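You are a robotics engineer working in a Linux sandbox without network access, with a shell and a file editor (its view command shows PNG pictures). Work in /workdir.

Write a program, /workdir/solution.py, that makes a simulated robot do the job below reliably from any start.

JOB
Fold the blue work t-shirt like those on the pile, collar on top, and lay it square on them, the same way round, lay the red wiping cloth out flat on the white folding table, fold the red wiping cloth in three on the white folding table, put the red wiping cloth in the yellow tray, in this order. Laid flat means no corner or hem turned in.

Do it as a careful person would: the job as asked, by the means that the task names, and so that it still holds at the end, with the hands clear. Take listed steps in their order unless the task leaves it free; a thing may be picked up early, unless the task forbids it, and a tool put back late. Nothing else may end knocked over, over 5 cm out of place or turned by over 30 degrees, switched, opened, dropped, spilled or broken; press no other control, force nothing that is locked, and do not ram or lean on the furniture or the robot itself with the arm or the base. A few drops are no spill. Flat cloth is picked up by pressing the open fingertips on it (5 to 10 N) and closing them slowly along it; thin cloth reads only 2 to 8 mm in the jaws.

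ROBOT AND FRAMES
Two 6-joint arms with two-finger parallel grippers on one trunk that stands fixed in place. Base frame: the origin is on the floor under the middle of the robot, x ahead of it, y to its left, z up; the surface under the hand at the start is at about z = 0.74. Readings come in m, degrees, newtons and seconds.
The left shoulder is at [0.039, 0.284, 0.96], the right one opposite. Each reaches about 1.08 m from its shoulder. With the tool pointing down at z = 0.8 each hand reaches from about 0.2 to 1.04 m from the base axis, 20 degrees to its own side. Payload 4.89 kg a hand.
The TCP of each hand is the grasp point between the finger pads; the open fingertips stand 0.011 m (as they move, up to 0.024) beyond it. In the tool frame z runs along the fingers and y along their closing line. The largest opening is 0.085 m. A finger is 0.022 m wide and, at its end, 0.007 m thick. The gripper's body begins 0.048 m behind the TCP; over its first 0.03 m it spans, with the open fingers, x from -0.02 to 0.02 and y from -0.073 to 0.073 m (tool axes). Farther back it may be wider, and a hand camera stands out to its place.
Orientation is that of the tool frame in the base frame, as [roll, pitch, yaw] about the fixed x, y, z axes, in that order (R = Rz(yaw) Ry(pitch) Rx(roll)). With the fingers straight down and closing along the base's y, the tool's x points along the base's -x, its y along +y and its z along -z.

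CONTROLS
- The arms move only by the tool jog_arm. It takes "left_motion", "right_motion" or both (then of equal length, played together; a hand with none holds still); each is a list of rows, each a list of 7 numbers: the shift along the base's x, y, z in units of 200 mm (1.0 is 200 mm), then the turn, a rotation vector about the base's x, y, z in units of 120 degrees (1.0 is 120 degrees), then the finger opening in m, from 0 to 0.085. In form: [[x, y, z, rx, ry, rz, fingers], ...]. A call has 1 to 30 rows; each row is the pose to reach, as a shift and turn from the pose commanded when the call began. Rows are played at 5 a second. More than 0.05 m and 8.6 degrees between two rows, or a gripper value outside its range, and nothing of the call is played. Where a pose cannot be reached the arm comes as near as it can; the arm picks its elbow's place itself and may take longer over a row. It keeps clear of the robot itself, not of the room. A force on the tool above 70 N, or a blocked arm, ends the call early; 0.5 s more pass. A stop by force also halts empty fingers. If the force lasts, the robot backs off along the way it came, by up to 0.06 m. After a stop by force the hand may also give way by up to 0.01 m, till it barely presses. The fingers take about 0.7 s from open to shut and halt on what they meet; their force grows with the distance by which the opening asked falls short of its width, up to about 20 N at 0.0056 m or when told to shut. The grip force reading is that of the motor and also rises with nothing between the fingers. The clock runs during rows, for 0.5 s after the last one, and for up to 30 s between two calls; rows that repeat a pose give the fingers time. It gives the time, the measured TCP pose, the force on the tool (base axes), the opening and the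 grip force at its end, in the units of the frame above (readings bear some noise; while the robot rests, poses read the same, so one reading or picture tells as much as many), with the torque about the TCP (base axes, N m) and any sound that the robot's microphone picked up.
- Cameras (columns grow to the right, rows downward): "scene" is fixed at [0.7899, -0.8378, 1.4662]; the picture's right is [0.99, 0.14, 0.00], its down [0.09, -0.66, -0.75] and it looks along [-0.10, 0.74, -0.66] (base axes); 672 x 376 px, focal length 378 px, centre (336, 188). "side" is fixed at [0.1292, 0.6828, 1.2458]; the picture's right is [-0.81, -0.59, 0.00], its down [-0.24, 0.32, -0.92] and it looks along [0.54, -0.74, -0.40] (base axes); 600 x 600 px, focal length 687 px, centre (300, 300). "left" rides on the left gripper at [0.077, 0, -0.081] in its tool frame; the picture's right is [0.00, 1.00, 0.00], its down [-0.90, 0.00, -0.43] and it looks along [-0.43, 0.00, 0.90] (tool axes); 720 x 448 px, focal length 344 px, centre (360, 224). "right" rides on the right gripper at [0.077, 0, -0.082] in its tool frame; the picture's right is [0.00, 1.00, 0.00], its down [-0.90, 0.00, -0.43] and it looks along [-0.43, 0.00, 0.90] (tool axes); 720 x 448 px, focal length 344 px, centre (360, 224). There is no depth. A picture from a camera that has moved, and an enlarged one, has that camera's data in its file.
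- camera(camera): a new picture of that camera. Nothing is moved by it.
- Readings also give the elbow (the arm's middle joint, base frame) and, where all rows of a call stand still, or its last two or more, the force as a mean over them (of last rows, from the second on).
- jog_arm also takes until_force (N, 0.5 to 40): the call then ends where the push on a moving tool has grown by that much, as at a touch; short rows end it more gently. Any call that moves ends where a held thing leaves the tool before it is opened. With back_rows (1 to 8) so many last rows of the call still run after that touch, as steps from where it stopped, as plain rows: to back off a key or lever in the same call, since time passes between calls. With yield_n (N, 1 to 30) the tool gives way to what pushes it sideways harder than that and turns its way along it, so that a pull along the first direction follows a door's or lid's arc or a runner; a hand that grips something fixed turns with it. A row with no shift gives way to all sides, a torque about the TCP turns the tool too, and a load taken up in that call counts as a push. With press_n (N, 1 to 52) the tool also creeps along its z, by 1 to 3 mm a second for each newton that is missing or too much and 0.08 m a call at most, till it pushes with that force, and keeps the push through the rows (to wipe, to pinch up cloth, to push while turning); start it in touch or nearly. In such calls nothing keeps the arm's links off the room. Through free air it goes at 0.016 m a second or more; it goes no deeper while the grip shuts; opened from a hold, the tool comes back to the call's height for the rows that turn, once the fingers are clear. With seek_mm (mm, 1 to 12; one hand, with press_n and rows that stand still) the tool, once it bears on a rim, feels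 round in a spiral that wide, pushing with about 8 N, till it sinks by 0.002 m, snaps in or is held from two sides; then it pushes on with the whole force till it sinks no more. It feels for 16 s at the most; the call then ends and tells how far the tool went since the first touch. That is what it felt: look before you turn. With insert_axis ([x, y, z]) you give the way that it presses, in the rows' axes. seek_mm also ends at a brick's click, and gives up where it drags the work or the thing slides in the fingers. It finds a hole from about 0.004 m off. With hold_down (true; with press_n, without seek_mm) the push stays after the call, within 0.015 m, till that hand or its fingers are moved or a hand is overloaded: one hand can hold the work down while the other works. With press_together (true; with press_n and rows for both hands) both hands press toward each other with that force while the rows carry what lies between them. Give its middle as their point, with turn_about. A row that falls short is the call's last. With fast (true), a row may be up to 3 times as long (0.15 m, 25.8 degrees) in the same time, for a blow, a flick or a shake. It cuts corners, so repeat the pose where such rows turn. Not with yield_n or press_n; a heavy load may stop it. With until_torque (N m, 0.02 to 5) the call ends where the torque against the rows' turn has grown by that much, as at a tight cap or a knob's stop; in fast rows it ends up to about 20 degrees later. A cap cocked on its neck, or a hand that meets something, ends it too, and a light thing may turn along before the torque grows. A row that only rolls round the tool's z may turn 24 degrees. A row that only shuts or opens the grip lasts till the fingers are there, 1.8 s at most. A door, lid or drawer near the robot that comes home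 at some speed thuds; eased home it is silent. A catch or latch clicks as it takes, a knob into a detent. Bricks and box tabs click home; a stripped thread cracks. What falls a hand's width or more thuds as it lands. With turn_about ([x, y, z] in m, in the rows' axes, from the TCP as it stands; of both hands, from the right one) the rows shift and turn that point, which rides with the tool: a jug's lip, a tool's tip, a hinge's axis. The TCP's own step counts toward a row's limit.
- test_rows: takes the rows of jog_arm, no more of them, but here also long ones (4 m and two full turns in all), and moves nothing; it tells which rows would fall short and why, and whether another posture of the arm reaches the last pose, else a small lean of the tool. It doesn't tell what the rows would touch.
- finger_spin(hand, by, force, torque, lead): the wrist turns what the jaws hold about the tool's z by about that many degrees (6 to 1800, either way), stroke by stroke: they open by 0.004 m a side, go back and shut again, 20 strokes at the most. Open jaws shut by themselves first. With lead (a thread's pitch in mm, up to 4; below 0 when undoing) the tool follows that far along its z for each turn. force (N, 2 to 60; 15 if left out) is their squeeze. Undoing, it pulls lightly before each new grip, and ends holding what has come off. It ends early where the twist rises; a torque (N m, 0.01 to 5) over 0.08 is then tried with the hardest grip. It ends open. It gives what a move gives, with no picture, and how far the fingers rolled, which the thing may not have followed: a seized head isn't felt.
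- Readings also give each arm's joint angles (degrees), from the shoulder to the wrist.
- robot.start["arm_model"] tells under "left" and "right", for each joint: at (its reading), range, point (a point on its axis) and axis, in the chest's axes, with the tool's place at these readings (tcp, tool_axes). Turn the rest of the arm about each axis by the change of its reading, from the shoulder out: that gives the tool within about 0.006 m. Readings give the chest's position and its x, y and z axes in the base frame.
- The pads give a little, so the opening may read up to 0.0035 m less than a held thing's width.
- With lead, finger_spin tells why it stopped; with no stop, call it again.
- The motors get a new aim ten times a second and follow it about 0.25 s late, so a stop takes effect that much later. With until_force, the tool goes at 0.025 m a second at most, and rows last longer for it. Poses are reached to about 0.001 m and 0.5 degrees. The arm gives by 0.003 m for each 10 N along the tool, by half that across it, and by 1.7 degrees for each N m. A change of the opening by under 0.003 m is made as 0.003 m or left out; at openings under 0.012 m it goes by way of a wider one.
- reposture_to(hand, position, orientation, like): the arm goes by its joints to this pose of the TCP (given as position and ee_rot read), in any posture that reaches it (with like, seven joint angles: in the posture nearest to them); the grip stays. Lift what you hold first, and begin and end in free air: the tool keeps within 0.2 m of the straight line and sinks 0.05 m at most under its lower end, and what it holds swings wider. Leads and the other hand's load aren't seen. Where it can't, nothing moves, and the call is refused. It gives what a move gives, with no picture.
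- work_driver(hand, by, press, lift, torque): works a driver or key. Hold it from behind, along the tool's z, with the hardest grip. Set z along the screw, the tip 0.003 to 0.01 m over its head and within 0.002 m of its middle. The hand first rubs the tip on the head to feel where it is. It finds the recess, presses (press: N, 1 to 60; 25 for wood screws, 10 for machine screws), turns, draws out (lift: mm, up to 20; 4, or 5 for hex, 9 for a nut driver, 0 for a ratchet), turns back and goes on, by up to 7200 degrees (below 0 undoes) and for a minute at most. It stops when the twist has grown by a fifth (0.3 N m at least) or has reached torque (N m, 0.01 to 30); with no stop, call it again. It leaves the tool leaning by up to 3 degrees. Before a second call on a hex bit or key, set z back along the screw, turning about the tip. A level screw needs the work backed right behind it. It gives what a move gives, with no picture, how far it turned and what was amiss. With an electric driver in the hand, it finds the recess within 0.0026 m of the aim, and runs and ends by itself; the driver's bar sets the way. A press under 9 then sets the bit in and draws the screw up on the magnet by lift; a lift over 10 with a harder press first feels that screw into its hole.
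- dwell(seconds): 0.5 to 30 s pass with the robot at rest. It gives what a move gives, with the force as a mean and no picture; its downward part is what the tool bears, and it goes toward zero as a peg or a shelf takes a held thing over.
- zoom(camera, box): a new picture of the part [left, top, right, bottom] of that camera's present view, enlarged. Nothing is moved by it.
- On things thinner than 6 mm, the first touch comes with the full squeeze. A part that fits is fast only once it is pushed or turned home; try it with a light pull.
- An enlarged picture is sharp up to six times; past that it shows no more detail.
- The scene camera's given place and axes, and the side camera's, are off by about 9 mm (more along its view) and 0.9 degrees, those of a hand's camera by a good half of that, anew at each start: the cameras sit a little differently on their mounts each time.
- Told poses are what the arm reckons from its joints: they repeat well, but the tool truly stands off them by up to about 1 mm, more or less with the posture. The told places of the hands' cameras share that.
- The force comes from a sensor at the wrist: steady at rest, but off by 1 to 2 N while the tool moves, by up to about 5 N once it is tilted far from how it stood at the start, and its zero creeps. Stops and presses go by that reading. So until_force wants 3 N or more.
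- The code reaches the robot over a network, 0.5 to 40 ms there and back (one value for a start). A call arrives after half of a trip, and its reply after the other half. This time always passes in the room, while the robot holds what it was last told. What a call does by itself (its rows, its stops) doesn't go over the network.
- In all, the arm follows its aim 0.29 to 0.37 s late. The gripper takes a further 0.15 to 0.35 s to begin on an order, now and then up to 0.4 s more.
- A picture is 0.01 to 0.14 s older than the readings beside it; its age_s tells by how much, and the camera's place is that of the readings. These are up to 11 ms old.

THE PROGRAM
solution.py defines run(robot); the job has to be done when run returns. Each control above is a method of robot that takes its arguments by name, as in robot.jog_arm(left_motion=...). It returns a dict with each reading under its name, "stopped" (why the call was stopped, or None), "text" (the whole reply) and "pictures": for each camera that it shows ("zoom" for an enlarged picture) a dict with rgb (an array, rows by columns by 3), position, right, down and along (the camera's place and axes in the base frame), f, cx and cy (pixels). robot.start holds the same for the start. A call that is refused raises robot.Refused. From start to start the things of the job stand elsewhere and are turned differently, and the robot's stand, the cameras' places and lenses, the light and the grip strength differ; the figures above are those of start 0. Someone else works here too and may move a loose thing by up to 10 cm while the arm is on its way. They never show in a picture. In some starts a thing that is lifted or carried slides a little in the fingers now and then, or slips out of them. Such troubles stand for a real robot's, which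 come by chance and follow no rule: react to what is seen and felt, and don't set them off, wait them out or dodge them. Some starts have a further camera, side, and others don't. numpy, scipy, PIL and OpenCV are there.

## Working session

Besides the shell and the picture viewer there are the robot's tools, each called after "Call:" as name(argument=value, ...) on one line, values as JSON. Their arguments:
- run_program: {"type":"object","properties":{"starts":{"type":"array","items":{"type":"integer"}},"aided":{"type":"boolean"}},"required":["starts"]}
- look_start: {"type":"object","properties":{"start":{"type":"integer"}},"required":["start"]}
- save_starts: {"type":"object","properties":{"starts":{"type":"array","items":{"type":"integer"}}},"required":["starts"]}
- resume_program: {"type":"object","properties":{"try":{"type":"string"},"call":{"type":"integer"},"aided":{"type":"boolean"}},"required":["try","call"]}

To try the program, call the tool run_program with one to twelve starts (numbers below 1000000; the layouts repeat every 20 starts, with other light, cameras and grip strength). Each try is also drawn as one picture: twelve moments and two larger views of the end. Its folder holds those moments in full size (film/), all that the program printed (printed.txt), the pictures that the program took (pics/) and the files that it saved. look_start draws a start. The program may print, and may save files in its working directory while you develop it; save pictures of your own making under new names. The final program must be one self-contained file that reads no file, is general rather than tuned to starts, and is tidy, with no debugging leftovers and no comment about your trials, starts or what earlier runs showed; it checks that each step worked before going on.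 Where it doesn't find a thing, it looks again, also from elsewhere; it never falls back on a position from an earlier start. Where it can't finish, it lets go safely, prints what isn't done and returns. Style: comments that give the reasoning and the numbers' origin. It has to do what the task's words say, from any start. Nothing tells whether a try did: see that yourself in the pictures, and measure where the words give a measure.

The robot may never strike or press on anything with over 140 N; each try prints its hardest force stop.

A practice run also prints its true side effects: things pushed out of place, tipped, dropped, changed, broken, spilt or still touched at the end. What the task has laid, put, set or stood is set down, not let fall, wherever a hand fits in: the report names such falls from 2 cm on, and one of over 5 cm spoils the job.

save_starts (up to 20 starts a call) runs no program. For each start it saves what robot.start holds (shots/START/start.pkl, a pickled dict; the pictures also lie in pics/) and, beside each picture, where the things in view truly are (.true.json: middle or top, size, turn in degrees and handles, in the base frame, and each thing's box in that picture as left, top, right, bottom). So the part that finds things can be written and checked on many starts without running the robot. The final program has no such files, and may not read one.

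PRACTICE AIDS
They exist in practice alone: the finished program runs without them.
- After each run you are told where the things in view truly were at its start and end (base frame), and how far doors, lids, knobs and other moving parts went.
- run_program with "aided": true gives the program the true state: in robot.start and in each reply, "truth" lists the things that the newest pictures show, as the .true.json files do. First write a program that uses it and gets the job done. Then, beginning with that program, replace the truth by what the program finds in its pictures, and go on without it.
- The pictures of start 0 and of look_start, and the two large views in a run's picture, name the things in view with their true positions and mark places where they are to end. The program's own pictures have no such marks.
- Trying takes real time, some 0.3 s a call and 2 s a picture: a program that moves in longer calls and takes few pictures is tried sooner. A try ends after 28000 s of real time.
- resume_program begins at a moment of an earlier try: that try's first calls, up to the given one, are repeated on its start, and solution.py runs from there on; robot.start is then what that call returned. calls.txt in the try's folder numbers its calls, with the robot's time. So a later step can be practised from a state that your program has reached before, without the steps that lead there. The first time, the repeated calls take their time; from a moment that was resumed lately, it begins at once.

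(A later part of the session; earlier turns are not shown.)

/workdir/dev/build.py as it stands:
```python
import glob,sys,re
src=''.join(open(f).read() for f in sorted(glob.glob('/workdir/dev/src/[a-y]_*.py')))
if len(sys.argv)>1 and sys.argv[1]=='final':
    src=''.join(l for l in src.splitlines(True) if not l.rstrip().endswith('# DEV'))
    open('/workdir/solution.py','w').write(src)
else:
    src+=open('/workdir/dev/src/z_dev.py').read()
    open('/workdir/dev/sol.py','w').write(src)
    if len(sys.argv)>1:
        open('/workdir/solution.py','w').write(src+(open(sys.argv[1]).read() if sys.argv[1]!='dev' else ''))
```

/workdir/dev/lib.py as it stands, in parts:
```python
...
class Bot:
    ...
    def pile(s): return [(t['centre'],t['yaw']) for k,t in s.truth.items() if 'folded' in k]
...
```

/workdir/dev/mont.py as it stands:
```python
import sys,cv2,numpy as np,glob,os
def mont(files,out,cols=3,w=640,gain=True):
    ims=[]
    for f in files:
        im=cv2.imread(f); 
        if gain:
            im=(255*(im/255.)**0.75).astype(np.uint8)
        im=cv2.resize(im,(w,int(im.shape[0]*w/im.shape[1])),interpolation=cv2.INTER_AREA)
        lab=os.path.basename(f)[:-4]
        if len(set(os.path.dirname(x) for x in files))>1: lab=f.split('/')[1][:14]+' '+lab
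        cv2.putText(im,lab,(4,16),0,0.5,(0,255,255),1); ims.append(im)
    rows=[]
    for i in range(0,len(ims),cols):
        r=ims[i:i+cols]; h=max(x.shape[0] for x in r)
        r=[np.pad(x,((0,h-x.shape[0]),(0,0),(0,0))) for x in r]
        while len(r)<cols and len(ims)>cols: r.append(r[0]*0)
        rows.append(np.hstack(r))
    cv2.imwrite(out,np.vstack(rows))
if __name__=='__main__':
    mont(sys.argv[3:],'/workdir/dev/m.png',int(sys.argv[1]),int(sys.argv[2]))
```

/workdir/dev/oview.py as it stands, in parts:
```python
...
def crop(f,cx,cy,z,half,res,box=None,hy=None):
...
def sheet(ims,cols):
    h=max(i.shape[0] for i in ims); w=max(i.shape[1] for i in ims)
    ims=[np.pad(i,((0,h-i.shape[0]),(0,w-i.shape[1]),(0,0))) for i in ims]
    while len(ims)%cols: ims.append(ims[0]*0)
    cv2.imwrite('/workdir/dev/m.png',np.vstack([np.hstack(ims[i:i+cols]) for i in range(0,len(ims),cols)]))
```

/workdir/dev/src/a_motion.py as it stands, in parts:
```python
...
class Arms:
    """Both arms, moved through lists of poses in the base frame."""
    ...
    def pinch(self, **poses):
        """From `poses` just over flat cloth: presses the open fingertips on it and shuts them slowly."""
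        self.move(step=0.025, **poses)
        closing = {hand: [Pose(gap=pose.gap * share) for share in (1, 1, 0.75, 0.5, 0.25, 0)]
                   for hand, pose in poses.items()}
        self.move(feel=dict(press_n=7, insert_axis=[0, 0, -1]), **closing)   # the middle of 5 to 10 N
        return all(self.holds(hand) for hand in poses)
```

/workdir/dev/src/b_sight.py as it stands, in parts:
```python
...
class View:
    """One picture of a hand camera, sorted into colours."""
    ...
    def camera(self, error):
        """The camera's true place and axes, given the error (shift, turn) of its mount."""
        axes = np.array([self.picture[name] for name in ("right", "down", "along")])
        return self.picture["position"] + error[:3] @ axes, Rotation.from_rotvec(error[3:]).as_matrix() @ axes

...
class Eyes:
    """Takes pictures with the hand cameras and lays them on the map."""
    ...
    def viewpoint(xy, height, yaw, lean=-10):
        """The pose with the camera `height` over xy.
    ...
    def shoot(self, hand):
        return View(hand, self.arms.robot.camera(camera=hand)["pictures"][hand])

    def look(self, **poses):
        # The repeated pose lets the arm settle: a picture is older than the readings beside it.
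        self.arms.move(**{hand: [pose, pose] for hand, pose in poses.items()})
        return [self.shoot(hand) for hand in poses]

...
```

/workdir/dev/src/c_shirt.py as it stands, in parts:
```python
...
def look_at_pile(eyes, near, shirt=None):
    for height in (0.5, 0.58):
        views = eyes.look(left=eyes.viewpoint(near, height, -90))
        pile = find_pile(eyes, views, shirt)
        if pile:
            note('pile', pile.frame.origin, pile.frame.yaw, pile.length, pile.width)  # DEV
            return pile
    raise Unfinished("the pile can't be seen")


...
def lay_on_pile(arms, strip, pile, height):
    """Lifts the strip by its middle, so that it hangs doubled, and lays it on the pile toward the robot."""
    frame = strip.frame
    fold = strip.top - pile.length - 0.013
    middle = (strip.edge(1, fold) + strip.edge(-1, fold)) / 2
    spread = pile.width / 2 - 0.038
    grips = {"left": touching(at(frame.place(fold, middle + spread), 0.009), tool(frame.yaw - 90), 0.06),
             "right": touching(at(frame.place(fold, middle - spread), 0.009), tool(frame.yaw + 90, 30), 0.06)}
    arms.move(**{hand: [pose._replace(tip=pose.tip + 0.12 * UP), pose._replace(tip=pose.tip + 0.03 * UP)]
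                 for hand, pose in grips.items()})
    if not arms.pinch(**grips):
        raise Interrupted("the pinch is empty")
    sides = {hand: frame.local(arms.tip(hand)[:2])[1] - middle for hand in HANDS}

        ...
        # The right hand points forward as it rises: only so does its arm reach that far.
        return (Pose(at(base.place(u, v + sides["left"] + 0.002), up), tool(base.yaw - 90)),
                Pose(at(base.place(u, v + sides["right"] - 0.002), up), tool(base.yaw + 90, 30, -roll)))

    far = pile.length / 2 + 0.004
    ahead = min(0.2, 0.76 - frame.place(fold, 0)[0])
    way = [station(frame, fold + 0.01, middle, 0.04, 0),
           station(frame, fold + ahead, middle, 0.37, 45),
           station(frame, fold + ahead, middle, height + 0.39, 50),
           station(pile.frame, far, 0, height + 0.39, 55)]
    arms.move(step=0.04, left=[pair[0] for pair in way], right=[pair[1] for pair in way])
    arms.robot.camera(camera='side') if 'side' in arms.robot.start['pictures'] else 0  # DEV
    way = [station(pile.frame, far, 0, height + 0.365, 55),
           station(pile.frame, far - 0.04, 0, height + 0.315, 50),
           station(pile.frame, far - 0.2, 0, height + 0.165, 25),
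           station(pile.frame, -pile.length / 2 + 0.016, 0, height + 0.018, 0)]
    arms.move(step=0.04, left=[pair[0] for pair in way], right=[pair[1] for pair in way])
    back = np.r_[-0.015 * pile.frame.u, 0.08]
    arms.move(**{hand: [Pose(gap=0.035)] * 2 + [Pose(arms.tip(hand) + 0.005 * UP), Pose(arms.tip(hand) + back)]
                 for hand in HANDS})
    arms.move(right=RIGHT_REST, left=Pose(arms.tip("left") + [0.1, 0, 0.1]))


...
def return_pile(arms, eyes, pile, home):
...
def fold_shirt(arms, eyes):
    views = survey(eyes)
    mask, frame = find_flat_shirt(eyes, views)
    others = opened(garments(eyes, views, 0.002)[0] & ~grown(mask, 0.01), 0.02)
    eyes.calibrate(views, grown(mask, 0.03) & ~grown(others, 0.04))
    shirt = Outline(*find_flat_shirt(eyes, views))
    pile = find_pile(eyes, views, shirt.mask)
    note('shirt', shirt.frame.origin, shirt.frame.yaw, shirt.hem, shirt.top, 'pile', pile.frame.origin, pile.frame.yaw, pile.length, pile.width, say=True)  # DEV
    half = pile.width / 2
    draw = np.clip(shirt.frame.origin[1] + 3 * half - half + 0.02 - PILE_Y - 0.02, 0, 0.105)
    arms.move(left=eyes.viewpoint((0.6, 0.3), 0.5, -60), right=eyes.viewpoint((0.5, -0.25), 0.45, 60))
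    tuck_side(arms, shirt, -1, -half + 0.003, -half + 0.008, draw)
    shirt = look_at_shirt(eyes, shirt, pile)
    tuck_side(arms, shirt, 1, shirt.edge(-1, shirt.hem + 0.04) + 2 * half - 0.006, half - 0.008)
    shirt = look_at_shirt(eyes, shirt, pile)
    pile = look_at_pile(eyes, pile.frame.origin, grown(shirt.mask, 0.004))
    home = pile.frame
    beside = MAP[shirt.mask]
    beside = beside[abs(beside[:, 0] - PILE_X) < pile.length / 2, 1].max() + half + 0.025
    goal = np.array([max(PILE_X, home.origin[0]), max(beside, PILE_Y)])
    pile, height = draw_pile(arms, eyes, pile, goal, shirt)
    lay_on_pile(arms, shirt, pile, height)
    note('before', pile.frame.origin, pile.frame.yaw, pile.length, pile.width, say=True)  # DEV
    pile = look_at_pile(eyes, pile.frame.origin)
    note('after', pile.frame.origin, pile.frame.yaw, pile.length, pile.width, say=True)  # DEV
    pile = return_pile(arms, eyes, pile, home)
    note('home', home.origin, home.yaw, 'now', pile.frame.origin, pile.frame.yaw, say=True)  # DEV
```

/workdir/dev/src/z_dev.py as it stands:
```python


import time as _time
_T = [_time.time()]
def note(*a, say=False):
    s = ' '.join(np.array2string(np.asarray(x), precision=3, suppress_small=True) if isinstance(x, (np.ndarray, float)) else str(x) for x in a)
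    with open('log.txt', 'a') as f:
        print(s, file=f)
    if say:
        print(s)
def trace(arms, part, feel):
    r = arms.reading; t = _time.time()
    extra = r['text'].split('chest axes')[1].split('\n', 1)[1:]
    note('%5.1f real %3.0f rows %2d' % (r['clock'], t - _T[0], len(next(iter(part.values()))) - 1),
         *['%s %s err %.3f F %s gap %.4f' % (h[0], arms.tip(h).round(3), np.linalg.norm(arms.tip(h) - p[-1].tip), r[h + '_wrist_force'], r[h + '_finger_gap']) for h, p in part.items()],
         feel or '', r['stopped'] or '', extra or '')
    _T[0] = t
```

View /workdir/dev/m.png

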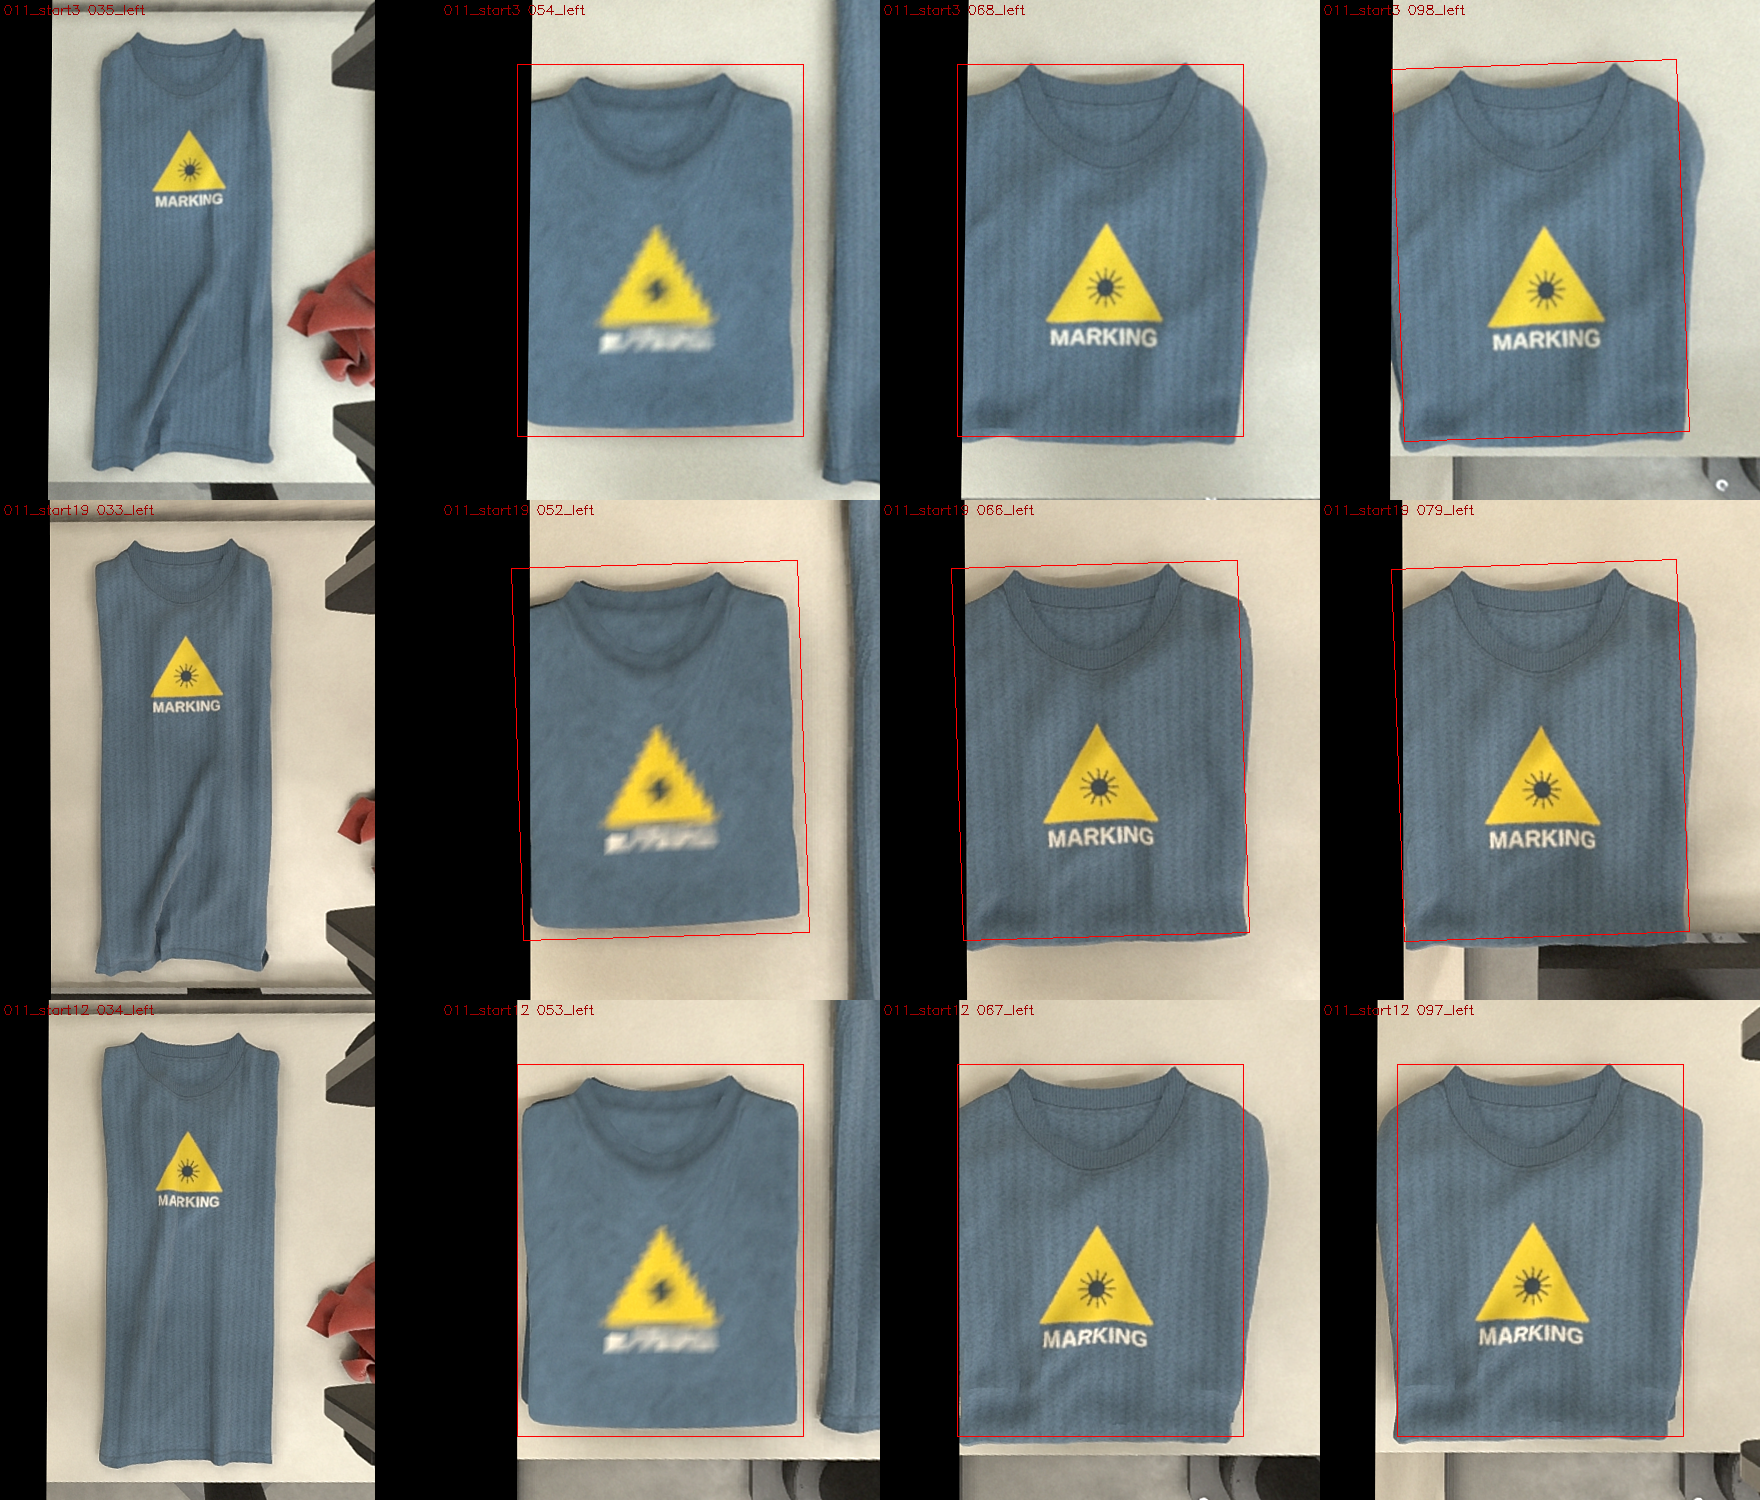

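```bash
cd /workdir; ls runs/011_start*/pics/*side.png runs/011_start19/film; python3 dev/mont.py 3 600 runs/011_start3/pics/062_side.png $(ls runs/011_start19/pics/0[1-9]*side.png runs/011_start12/pics/0[1-9]*side.png 2>/dev/null) runs/011_start19/film/*0[89]*.png runs/011_start12/film/*0[89]*.png
```

```text
runs/011_start12/pics/000_side.png
runs/011_start12/pics/061_side.png
runs/011_start19/pics/000_side.png
runs/011_start19/pics/060_side.png
runs/011_start3/pics/000_side.png
runs/011_start3/pics/062_side.png

runs/011_start19/film:
00_0s.png
01_14s.png
02_28s.png
03_35s.png
04_53s.png
05_68s.png
06_82s.png
07_94s.png
08_108s.png
09_115s.png
10_132s.png
11_141s.png
```

View /workdir/dev/m.png

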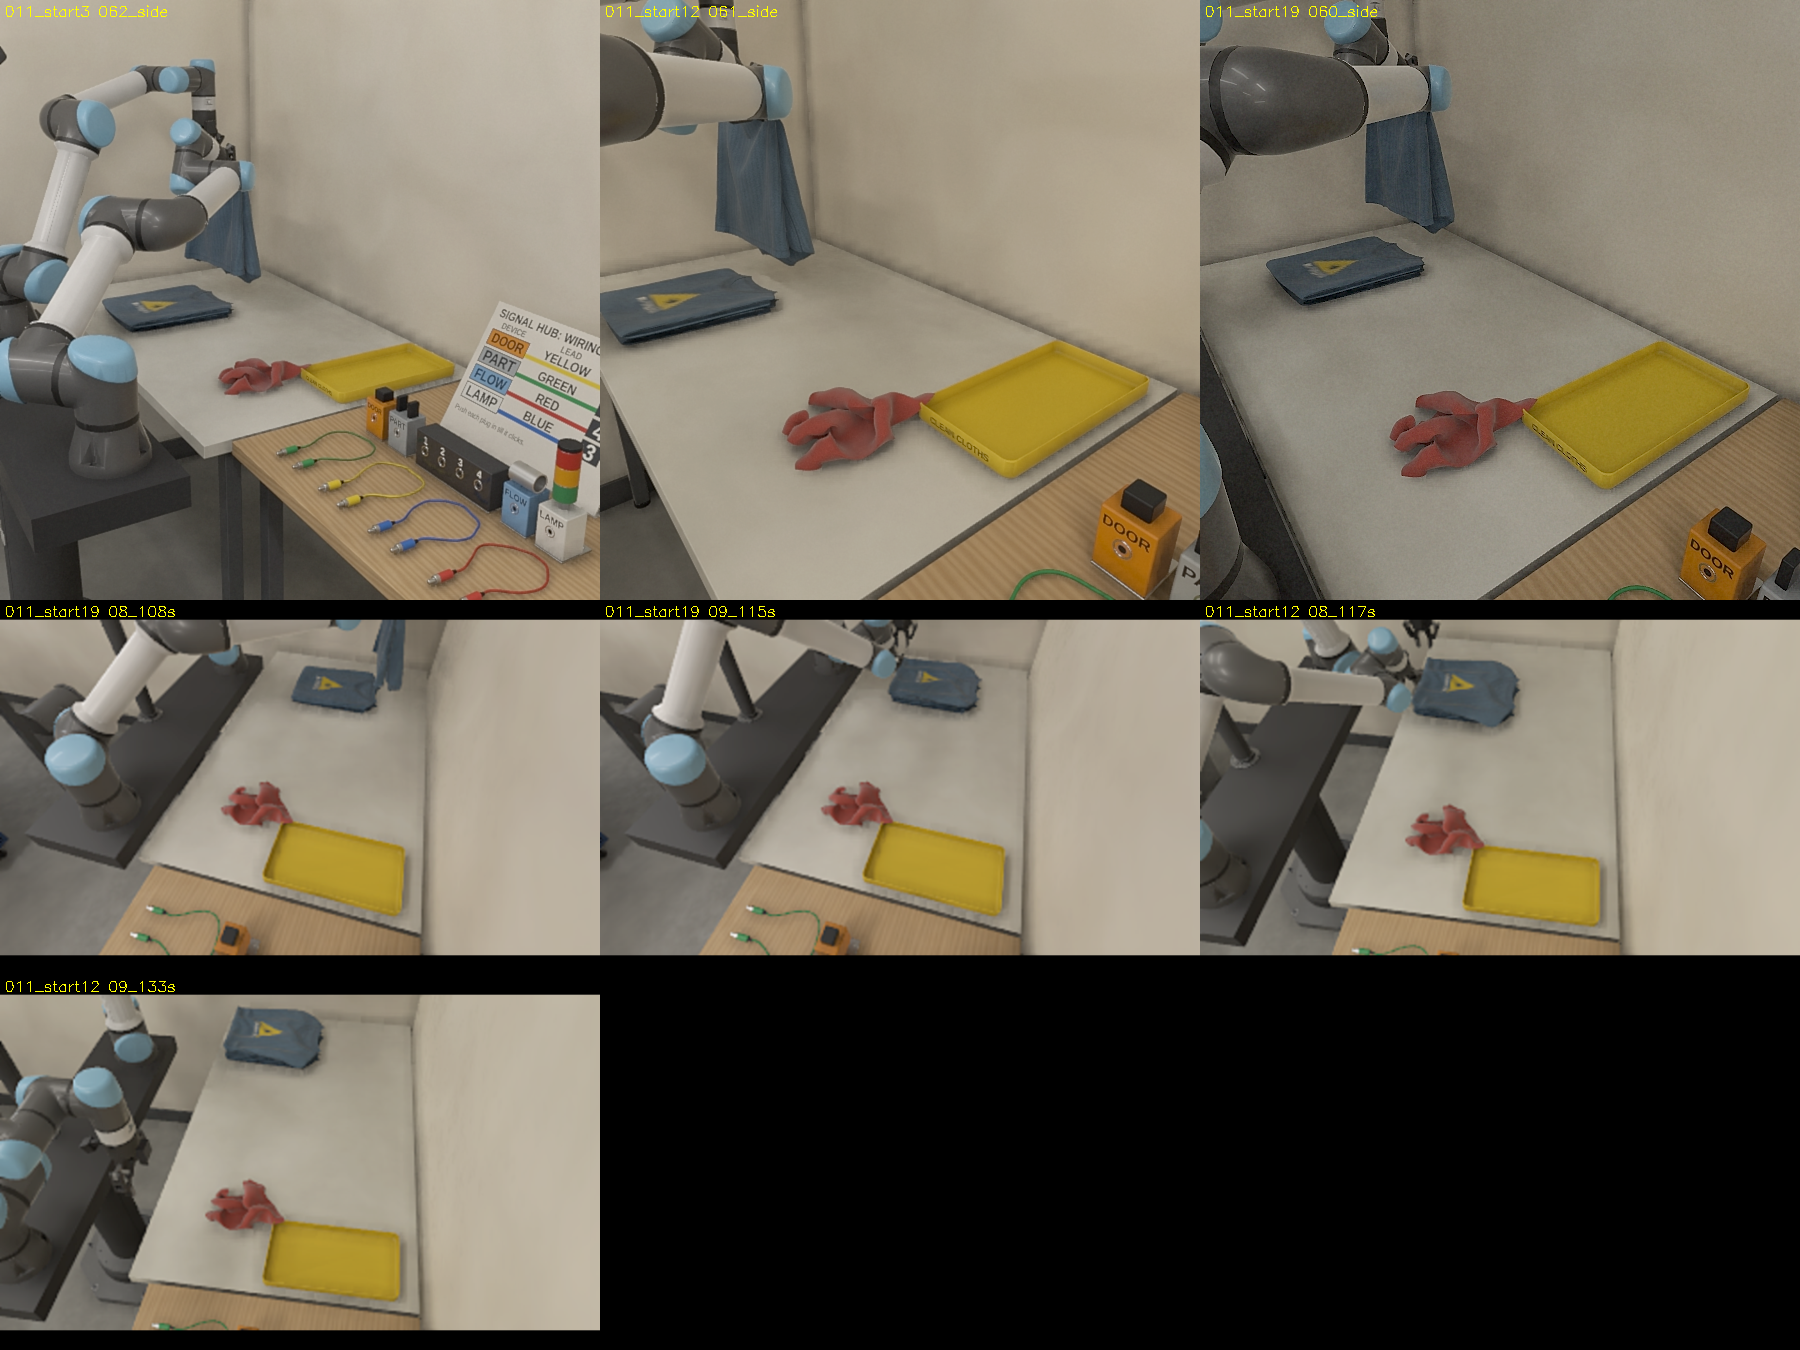

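```bash
cd /workdir; python3 - <<'EOF'
import re
p='dev/src/c_shirt.py'; s=open(p).read()
s=s.replace('''    for height in (0.5, 0.58):
        views = eyes.look(left=eyes.viewpoint(near, height, -90))''','''    for aside in (0, 0.05):
        views = eyes.look(left=eyes.viewpoint(near + [0, aside], 0.6, -90, -13))''')
s=s.replace("fold = strip.top - pile.length - 0.013","fold = strip.top - pile.length - 0.002")
s=s.replace("spread = pile.width / 2 - 0.038","spread = P['spread']")
s=s.replace("-half + 0.003, -half + 0.008, draw)","-P['half'], -P['half'] + 0.003, draw)")
s=s.replace("+ 2 * half - 0.006, half - 0.008)","+ 2 * P['half'] - 0.004, P['half'] - 0.003)")
s=s.replace("    pile = return_pile(","    if P.get('stop'): return  # DEV\n    pile = return_pile(")
s=s.replace("height + 0.39","height + pile.length + 0.02").replace("height + 0.365","height + pile.length - 0.005").replace("height + 0.315","height + pile.length - 0.055").replace("height + 0.165","height + pile.length - 0.2")
open(p,'w').write(s)
p='dev/src/a_motion.py'; s=open(p).read()
s=s.replace("(1, 1, 0.75, 0.5, 0.25, 0)","(1, 0.5, 0)")
open(p,'w').write(s)
p='dev/src/b_sight.py'; s=open(p).read()
s=s.replace('''        return View(hand, self.arms.robot.camera(camera=hand)["pictures"][hand])''','''        reply = self.arms.robot.camera(camera=hand)
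        tell(reply)  # DEV
        return View(hand, reply["pictures"][hand])''')
open(p,'w').write(s)
EOF
cat >> dev/src/z_dev.py <<'EOF'
P = dict(spread=0.085, half=0.135)
_last = {}
def tell(reply):
    for t in reply.get('truth') or []:
        if t['name'] in ('blue work t-shirt', 'red wiping cloth') or 'folded' in t['name'] or t['name'] == 'yellow tray':
            k = t['name'] + (str(t['centre'][2] > 0.76) if 'folded' in t['name'] else '')
            s = ' '.join('%s %s' % (n, t[n]) for n in ('centre', 'yaw', 'own_corners', 'corners', 'neck', 'top_z', 'lies_open') if n in t)
            if _last.get(k) != s:
                _last[k] = s; note('   TRUTH', t['name'][:9], s)
def variant():
    import os
    for k in range(100):
        try: os.mkdir('/workdir/dev/var/%d' % k); return k
        except FileExistsError: pass
EOF
cat > dev/e1.py <<'EOF'
def run(robot):
    P.update([dict(spread=0.105),dict(spread=0.085),dict(spread=0.068)][variant()], stop=True); print(P)
    arms = Arms(robot); eyes = Eyes(arms)
    try:
        fold_shirt(arms, eyes)
    except Exception:
        import traceback; print(traceback.format_exc()[-900:])
    note('errors', repr({h: list(map(float, e.round(5))) for h, e in eyes.error.items()}))
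EOF
rm -rf dev/var/*; python3 dev/build.py dev/e1.py
```

```text
(no output)
```

Call:
run_program(starts=[20,40,60], aided=true)

```text
start 20: the program ran to its end; ended at 114 s after 50 calls; force stops 0; side effects: tee pile was pushed out of place; picture: runs/012_start20/film.png
truly, at the start (base frame, m): blue work t-shirt middle [0.668, 0.21, 0.742], its own corners (two of the hem, then the upper outer ends) [[0.301, 0.459, 0.742], [0.301, -0.039, 0.742], [0.85, -0.152, 0.741], [0.85, 0.572, 0.741]], the middle of its top edge [0.982, 0.21, 0.742], 100% lying open; red wiping cloth middle [0.533, -0.16, 0.756], its own corners [[0.472, -0.106, 0.741], [0.426, -0.196, 0.741], [0.664, -0.199, 0.741], [0.529, -0.052, 0.741]], 34% lying open; white folding table top [0.655, 0.212, 0.74], turned 90.0 degrees; wiper tray top [0.839, -0.328, 0.744], turned -83.0 degrees; yellow tray middle [0.839, -0.328, 0.755], turned -83.0 degrees; folded blue t-shirt middle [0.494, 0.646, 0.769], turned -87.0 degrees
truly, at the end (base frame, m): blue work t-shirt middle [0.523, 0.447, 0.791], its own corners (two of the hem, then the upper outer ends) [[0.665, 0.585, 0.785], [0.682, 0.404, 0.786], [0.636, 0.448, 0.787], [0.612, 0.472, 0.797]], the middle of its top edge [0.7, 0.46, 0.781], 29% lying open; red wiping cloth middle [0.533, -0.16, 0.756], its own corners [[0.472, -0.106, 0.741], [0.426, -0.196, 0.741], [0.664, -0.199, 0.741], [0.529, -0.052, 0.741]], 34% lying open; white folding table top [0.655, 0.212, 0.74], turned 90.0 degrees; wiper tray top [0.839, -0.328, 0.744], turned -83.0 degrees; green plug middle [0.411, -0.528, 0.747], turned 90.0 degrees; green plug middle [0.411, -0.592, 0.747], turned 90.0 degrees; green lead middle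 [0.521, -0.56, 0.743]
{'spread': 0.085, 'half': 0.135, 'stop': True}
shirt [0.772 0.211] 0.25 -0.47 0.224 pile [0.488 0.645] 3. 0.359 0.293
shirt [0.77  0.137] hem -0.469 top 0.22 edges [[-0.136 -0.133 -0.129 -0.13  -0.128 -0.131]
 [ 0.246  0.248  0.247  0.312  0.312  0.252]]
shirt [0.776 0.137] hem -0.468 top 0.218 edges [[-0.11  -0.121 -0.123 -0.12  -0.122 -0.121]
 [ 0.136  0.135  0.133  0.134  0.144  0.147]]
before [0.543 0.449] 4.75 0.358 0.286
after [0.533 0.449] 5.5 0.378 0.33

start 40: the program ran to its end; ended at 119 s after 50 calls; force stops 0; side effects: tee pile was pushed out of place; picture: runs/012_start40/film.png
truly, at the start (base frame, m): blue work t-shirt middle [0.668, 0.21, 0.742], its own corners (two of the hem, then the upper outer ends) [[0.301, 0.459, 0.742], [0.301, -0.039, 0.742], [0.85, -0.152, 0.741], [0.85, 0.572, 0.741]], the middle of its top edge [0.982, 0.21, 0.742], 100% lying open; red wiping cloth middle [0.533, -0.16, 0.756], its own corners [[0.472, -0.106, 0.741], [0.426, -0.196, 0.741], [0.664, -0.199, 0.741], [0.529, -0.052, 0.741]], 34% lying open; white folding table top [0.655, 0.212, 0.74], turned 90.0 degrees; wiper tray top [0.839, -0.328, 0.744], turned -83.0 degrees; yellow tray middle [0.839, -0.328, 0.755], turned -83.0 degrees; green lead middle [0.521, -0.56, 0.743]; green plug middle [0.411, -0.528, 0.747], turned 90.0 degrees
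truly, at the end (base frame, m): blue work t-shirt middle [0.527, 0.423, 0.792], its own corners (two of the hem, then the upper outer ends) [[0.669, 0.484, 0.787], [0.668, 0.392, 0.791], [0.605, 0.414, 0.784], [0.619, 0.383, 0.81]], the middle of its top edge [0.703, 0.421, 0.781], 28% lying open; red wiping cloth middle [0.533, -0.16, 0.756], its own corners [[0.472, -0.106, 0.741], [0.426, -0.196, 0.741], [0.664, -0.199, 0.741], [0.529, -0.052, 0.741]], 34% lying open; white folding table top [0.655, 0.212, 0.74], turned 90.0 degrees; wiper tray top [0.839, -0.328, 0.744], turned -83.0 degrees; green plug middle [0.411, -0.528, 0.747], turned 90.0 degrees; green plug middle [0.411, -0.592, 0.747], turned 90.0 degrees; green lead middle [0.521, -0.56, 0.743]
{'spread': 0.068, 'half': 0.135, 'stop': True}
shirt [0.774 0.212] 0.25 -0.473 0.226 pile [0.489 0.647] 3. 0.362 0.295
shirt [0.775 0.129] hem -0.471 top 0.223 edges [[-0.132 -0.127 -0.125 -0.128 -0.128 -0.129]
 [ 0.254  0.254  0.253  0.33   0.332  0.264]]
shirt [0.782 0.134] hem -0.471 top 0.216 edges [[-0.118 -0.122 -0.125 -0.125 -0.128 -0.128]
 [ 0.134  0.128  0.131  0.129  0.136  0.142]]
before [0.546 0.431] 3.75 0.36 0.287
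after [0.537 0.424] 4.75 0.373 0.312

start 60: the program ran to its end; ended at 116 s after 50 calls; force stops 0; side effects: tee pile was pushed out of place; picture: runs/012_start60/film.png
truly, at the start (base frame, m): blue work t-shirt middle [0.668, 0.21, 0.742], its own corners (two of the hem, then the upper outer ends) [[0.301, 0.459, 0.742], [0.301, -0.039, 0.742], [0.85, -0.152, 0.741], [0.85, 0.572, 0.741]], the middle of its top edge [0.982, 0.21, 0.742], 100% lying open; red wiping cloth middle [0.533, -0.16, 0.756], its own corners [[0.472, -0.106, 0.741], [0.426, -0.196, 0.741], [0.664, -0.199, 0.741], [0.529, -0.052, 0.741]], 34% lying open; white folding table top [0.655, 0.212, 0.74], turned 90.0 degrees; wiper tray top [0.839, -0.328, 0.744], turned -83.0 degrees; yellow tray middle [0.839, -0.328, 0.755], turned -83.0 degrees; green lead middle [0.521, -0.56, 0.743]; green plug middle [0.411, -0.528, 0.747], turned 90.0 degrees; green plug middle [0.411, -0.592, 0.747], turned 90.0 degrees
truly, at the end (base frame, m): blue work t-shirt middle [0.536, 0.43, 0.79], its own corners (two of the hem, then the upper outer ends) [[0.669, 0.496, 0.787], [0.687, 0.349, 0.788], [0.655, 0.403, 0.785], [0.635, 0.447, 0.796]], the middle of its top edge [0.713, 0.437, 0.781], 30% lying open; red wiping cloth middle [0.533, -0.16, 0.756], its own corners [[0.472, -0.106, 0.741], [0.426, -0.196, 0.741], [0.664, -0.199, 0.741], [0.529, -0.052, 0.741]], 34% lying open; white folding table top [0.655, 0.212, 0.74], turned 90.0 degrees; wiper tray top [0.839, -0.328, 0.744], turned -83.0 degrees; green plug middle [0.411, -0.528, 0.747], turned 90.0 degrees; green plug middle [0.411, -0.592, 0.747], turned 90.0 degrees; green lead middle [0.521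, -0.56, 0.743]
{'spread': 0.105, 'half': 0.135, 'stop': True}
shirt [0.772 0.212] 0.25 -0.472 0.226 pile [0.487 0.646] 2.75 0.36 0.293
shirt [0.772 0.131] hem -0.471 top 0.222 edges [[-0.138 -0.126 -0.129 -0.13  -0.132 -0.13 ]
 [ 0.25   0.25   0.249  0.334  0.334  0.26 ]]
shirt [0.777 0.14 ] hem -0.469 top 0.215 edges [[-0.125 -0.126 -0.128 -0.127 -0.131 -0.136]
 [ 0.125  0.124  0.128  0.129  0.137  0.142]]
before [0.546 0.436] 2.75 0.359 0.287
after [0.54  0.435] 4.25 0.377 0.34
```

```bash
cd /workdir; grep -h "TRUTH blue" runs/012_start20/log.txt | cut -c1-330; grep "press_n': 7" runs/012_start20/log.txt | cut -c1-60; python3 - <<'EOF'
import sys,glob; sys.path.insert(0,'/workdir/dev')
from oview import *
ims=[];a=[]
for s,b in [(60,(0.546,0.436,2.75)),(20,(0.543,0.449,4.75)),(40,(0.546,0.431,3.75))]:
    fs=sorted(glob.glob(f'runs/012_start{s}/pics/*left.png'))
    ims.append(crop(fs[-1],b[0],b[1],0.785,0.23,0.0008,(0.365,0.286,b[2]),0.22))
    f=sorted(glob.glob(f'runs/012_start{s}/pics/*side.png'))
    a.append(cv2.resize(cv2.imread(f[-1]),(550,550)) if f else ims[-1]*0)
sheet(ims+a,3)
EOF
```

```text
   TRUTH blue work centre [0.668, 0.21, 0.742] own_corners [[0.301, 0.459, 0.742], [0.301, -0.039, 0.742], [0.85, -0.152, 0.741], [0.85, 0.572, 0.741]] corners [[0.301, 0.459, 0.742], [0.301, -0.039, 0.742], [0.841, -0.162, 0.742], [0.841, 0.582, 0.742]] neck [0.982, 0.21, 0.742] top_z 0.746 lies_open 1.0
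   TRUTH blue work centre [0.667, 0.187, 0.744] own_corners [[0.299, 0.38, 0.742], [0.306, 0.105, 0.742], [0.859, 0.216, 0.747], [0.848, 0.497, 0.741]] corners [[0.299, 0.38, 0.742], [0.307, 0.0, 0.749], [0.995, 0.055, 0.743], [0.839, 0.506, 0.742]] neck [0.975, 0.133, 0.742] top_z 0.77 lies_open 0.77
   TRUTH blue work centre [0.672, 0.145, 0.748] own_corners [[0.31, 0.227, 0.742], [0.323, 0.127, 0.742], [0.859, 0.145, 0.752], [0.863, 0.095, 0.745]] corners [[0.307, 0.267, 0.744], [0.317, 0.028, 0.754], [0.967, 0.026, 0.759], [0.955, 0.28, 0.741]] neck [0.978, 0.141, 0.742] top_z 0.774 lies_open 0.49
   TRUTH blue work centre [0.523, 0.447, 0.791] own_corners [[0.665, 0.585, 0.785], [0.682, 0.404, 0.786], [0.636, 0.448, 0.787], [0.612, 0.472, 0.797]] corners [[0.358, 0.56, 0.792], [0.373, 0.311, 0.79], [0.692, 0.316, 0.78], [0.652, 0.615, 0.789]] neck [0.7, 0.46, 0.781] top_z 0.822 lies_open 0.29
 26.6 real  51 rows  3 l [0.938 0.081 0.747] err 0.001 F [-1
 51.1 real  49 rows  3 l [0.93  0.27  0.747] err 0.001 F [-1
 96.4 real  35 rows  3 l [0.635 0.226 0.744] err 0.002 F [1.
```

View /workdir/dev/m.png

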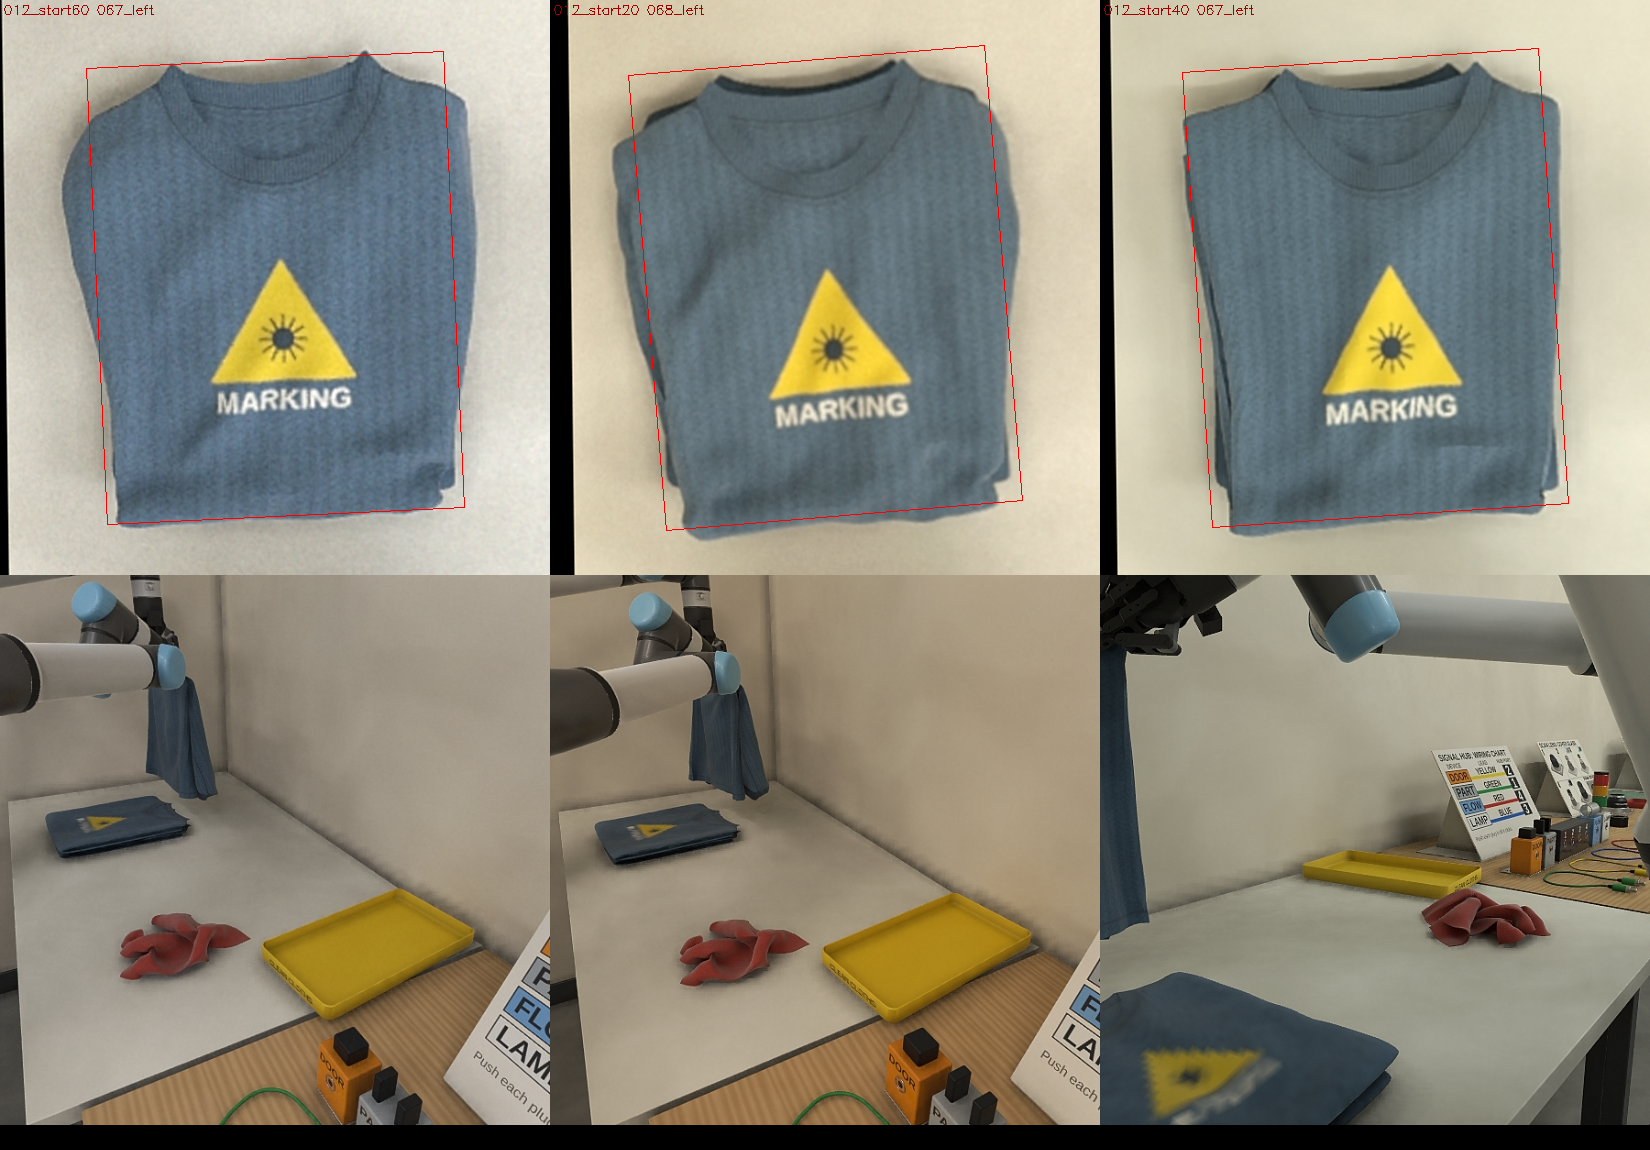

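```bash
cd /workdir; for s in 40 60; do grep -h "TRUTH blue" runs/012_start$s/log.txt | tail -3 | cut -c19-330; done; cut -c1-200 runs/012_start40/log.txt | grep -v TRUTH | tail -13; python3 - <<'EOF'
import sys,glob; sys.path.insert(0,'/workdir/dev')
from oview import *
ims=[]
for s in (60,20,40):
    fs=sorted(glob.glob(f'runs/012_start{s}/pics/*left.png'))
    ims.append(crop(fs[4],0.65,0.17,0.745,0.38,0.0014,hy=0.25))
    ims.append(crop(fs[5],0.65,0.14,0.745,0.38,0.0014,hy=0.2))
sheet(ims,6)
EOF
```

```text
 centre [0.671, 0.18, 0.744] own_corners [[0.305, 0.379, 0.742], [0.305, 0.102, 0.742], [0.858, 0.215, 0.747], [0.857, 0.487, 0.741]] corners [[0.305, 0.379, 0.742], [0.308, -0.004, 0.751], [0.962, -0.001, 0.764], [0.848, 0.497, 0.742]] neck [0.976, 0.122, 0.742] top_z 0.767 lies_open 0.77
 centre [0.677, 0.139, 0.748] own_corners [[0.316, 0.197, 0.742], [0.321, 0.122, 0.742], [0.851, 0.198, 0.752], [0.877, 0.108, 0.745]] corners [[0.314, 0.263, 0.754], [0.318, 0.021, 0.754], [0.968, 0.004, 0.748], [0.962, 0.268, 0.742]] neck [0.981, 0.136, 0.742] top_z 0.773 lies_open 0.48
 centre [0.527, 0.423, 0.792] own_corners [[0.669, 0.484, 0.787], [0.668, 0.392, 0.791], [0.605, 0.414, 0.784], [0.619, 0.383, 0.81]] corners [[0.358, 0.542, 0.803], [0.371, 0.304, 0.804], [0.691, 0.28, 0.777], [0.677, 0.578, 0.8]] neck [0.703, 0.421, 0.781] top_z 0.817 lies_open 0.28
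 centre [0.67, 0.181, 0.744] own_corners [[0.304, 0.378, 0.742], [0.306, 0.097, 0.741], [0.86, 0.215, 0.747], [0.855, 0.487, 0.741]] corners [[0.304, 0.378, 0.742], [0.308, -0.007, 0.746], [0.962, 0.001, 0.763], [0.846, 0.497, 0.742]] neck [0.977, 0.123, 0.742] top_z 0.765 lies_open 0.77
 centre [0.674, 0.141, 0.748] own_corners [[0.312, 0.192, 0.742], [0.318, 0.104, 0.741], [0.861, 0.156, 0.752], [0.873, 0.088, 0.745]] corners [[0.312, 0.262, 0.743], [0.314, 0.018, 0.755], [0.963, 0.005, 0.751], [0.958, 0.278, 0.745]] neck [0.977, 0.134, 0.742] top_z 0.769 lies_open 0.49
 centre [0.536, 0.43, 0.79] own_corners [[0.669, 0.496, 0.787], [0.687, 0.349, 0.788], [0.655, 0.403, 0.785], [0.635, 0.447, 0.796]] corners [[0.366, 0.558, 0.802], [0.383, 0.304, 0.797], [0.697, 0.281, 0.781], [0.684, 0.583, 0.778]] neck [0.713, 0.437, 0.781] top_z 0.815 lies_open 0.3
pile [0.546 0.431] 3.75 0.36 0.287
 96.5 real   4 rows 14 l [0.636 0.205 0.772] err 0.001 F [-0.7, 0.5, 0.4] gap 0.0592 r [0.635 0.072 0.779] err 0.000 F [0.8, -1.3, -0.4] gap 0.0604   
 97.7 real   4 rows  2 l [0.634 0.204 0.743] err 0.001 F [-0.5, 0.7, 0.1] gap 0.0592 r [0.636 0.072 0.749] err 0.001 F [0.5, -1.2, -0.2] gap 0.0604   
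100.9 real  31 rows  3 l [0.635 0.205 0.745] err 0.002 F [0.7, 0.9, 7.2] gap 0.0092 r [0.637 0.073 0.748] err 0.002 F [1.7, -0.4, 6.8] gap 0.0080 {'press_n': 7, 'insert_axis': [0, 0, -1]}  
105.9 real  46 rows 20 l [0.724 0.512 1.152] err 0.004 F [-0.3, 0.1, -0.4] gap 0.0071 r [0.733 0.376 1.152] err 0.004 F [-0.8, -0.6, -2.1] gap 0.0065   
109.5 real  32 rows 15 l [0.378 0.49  0.794] err 0.001 F [0.9, 0.1, 3.1] gap 0.0077 r [0.388 0.354 0.796] err 0.003 F [3.5, -0.9, 4.9] gap 0.0068   
112.9 real  28 rows  5 l [0.363 0.49  0.873] err 0.001 F [-0.1, 0.9, -0.1] gap 0.0355 r [0.373 0.353 0.873] err 0.003 F [0.3, -1.0, -0.5] gap 0.0355   
116.5 real   5 rows 15 r [ 0.379 -0.28   0.989] err 0.001 F [0.0, -0.1, -0.3] gap 0.0848 l [0.464 0.49  0.973] err 0.001 F [-1.0, 0.6, 0.0] gap 0.0355   
before [0.546 0.431] 3.75 0.36 0.287
118.8 real   3 rows  8 l [0.546 0.379 1.22 ] err 0.001 F [-0.4, 1.2, 0.1] gap 0.0852   
pile [0.537 0.424] 4.75 0.373 0.312
after [0.537 0.424] 4.75 0.373 0.312
errors {'left': [0.00387, -0.00483, -0.00203, 0.00673, -0.00136, 0.01217], 'right': [-0.00342, -0.00054, -0.00038, 0.00398, 0.00992, 0.0105]}
```

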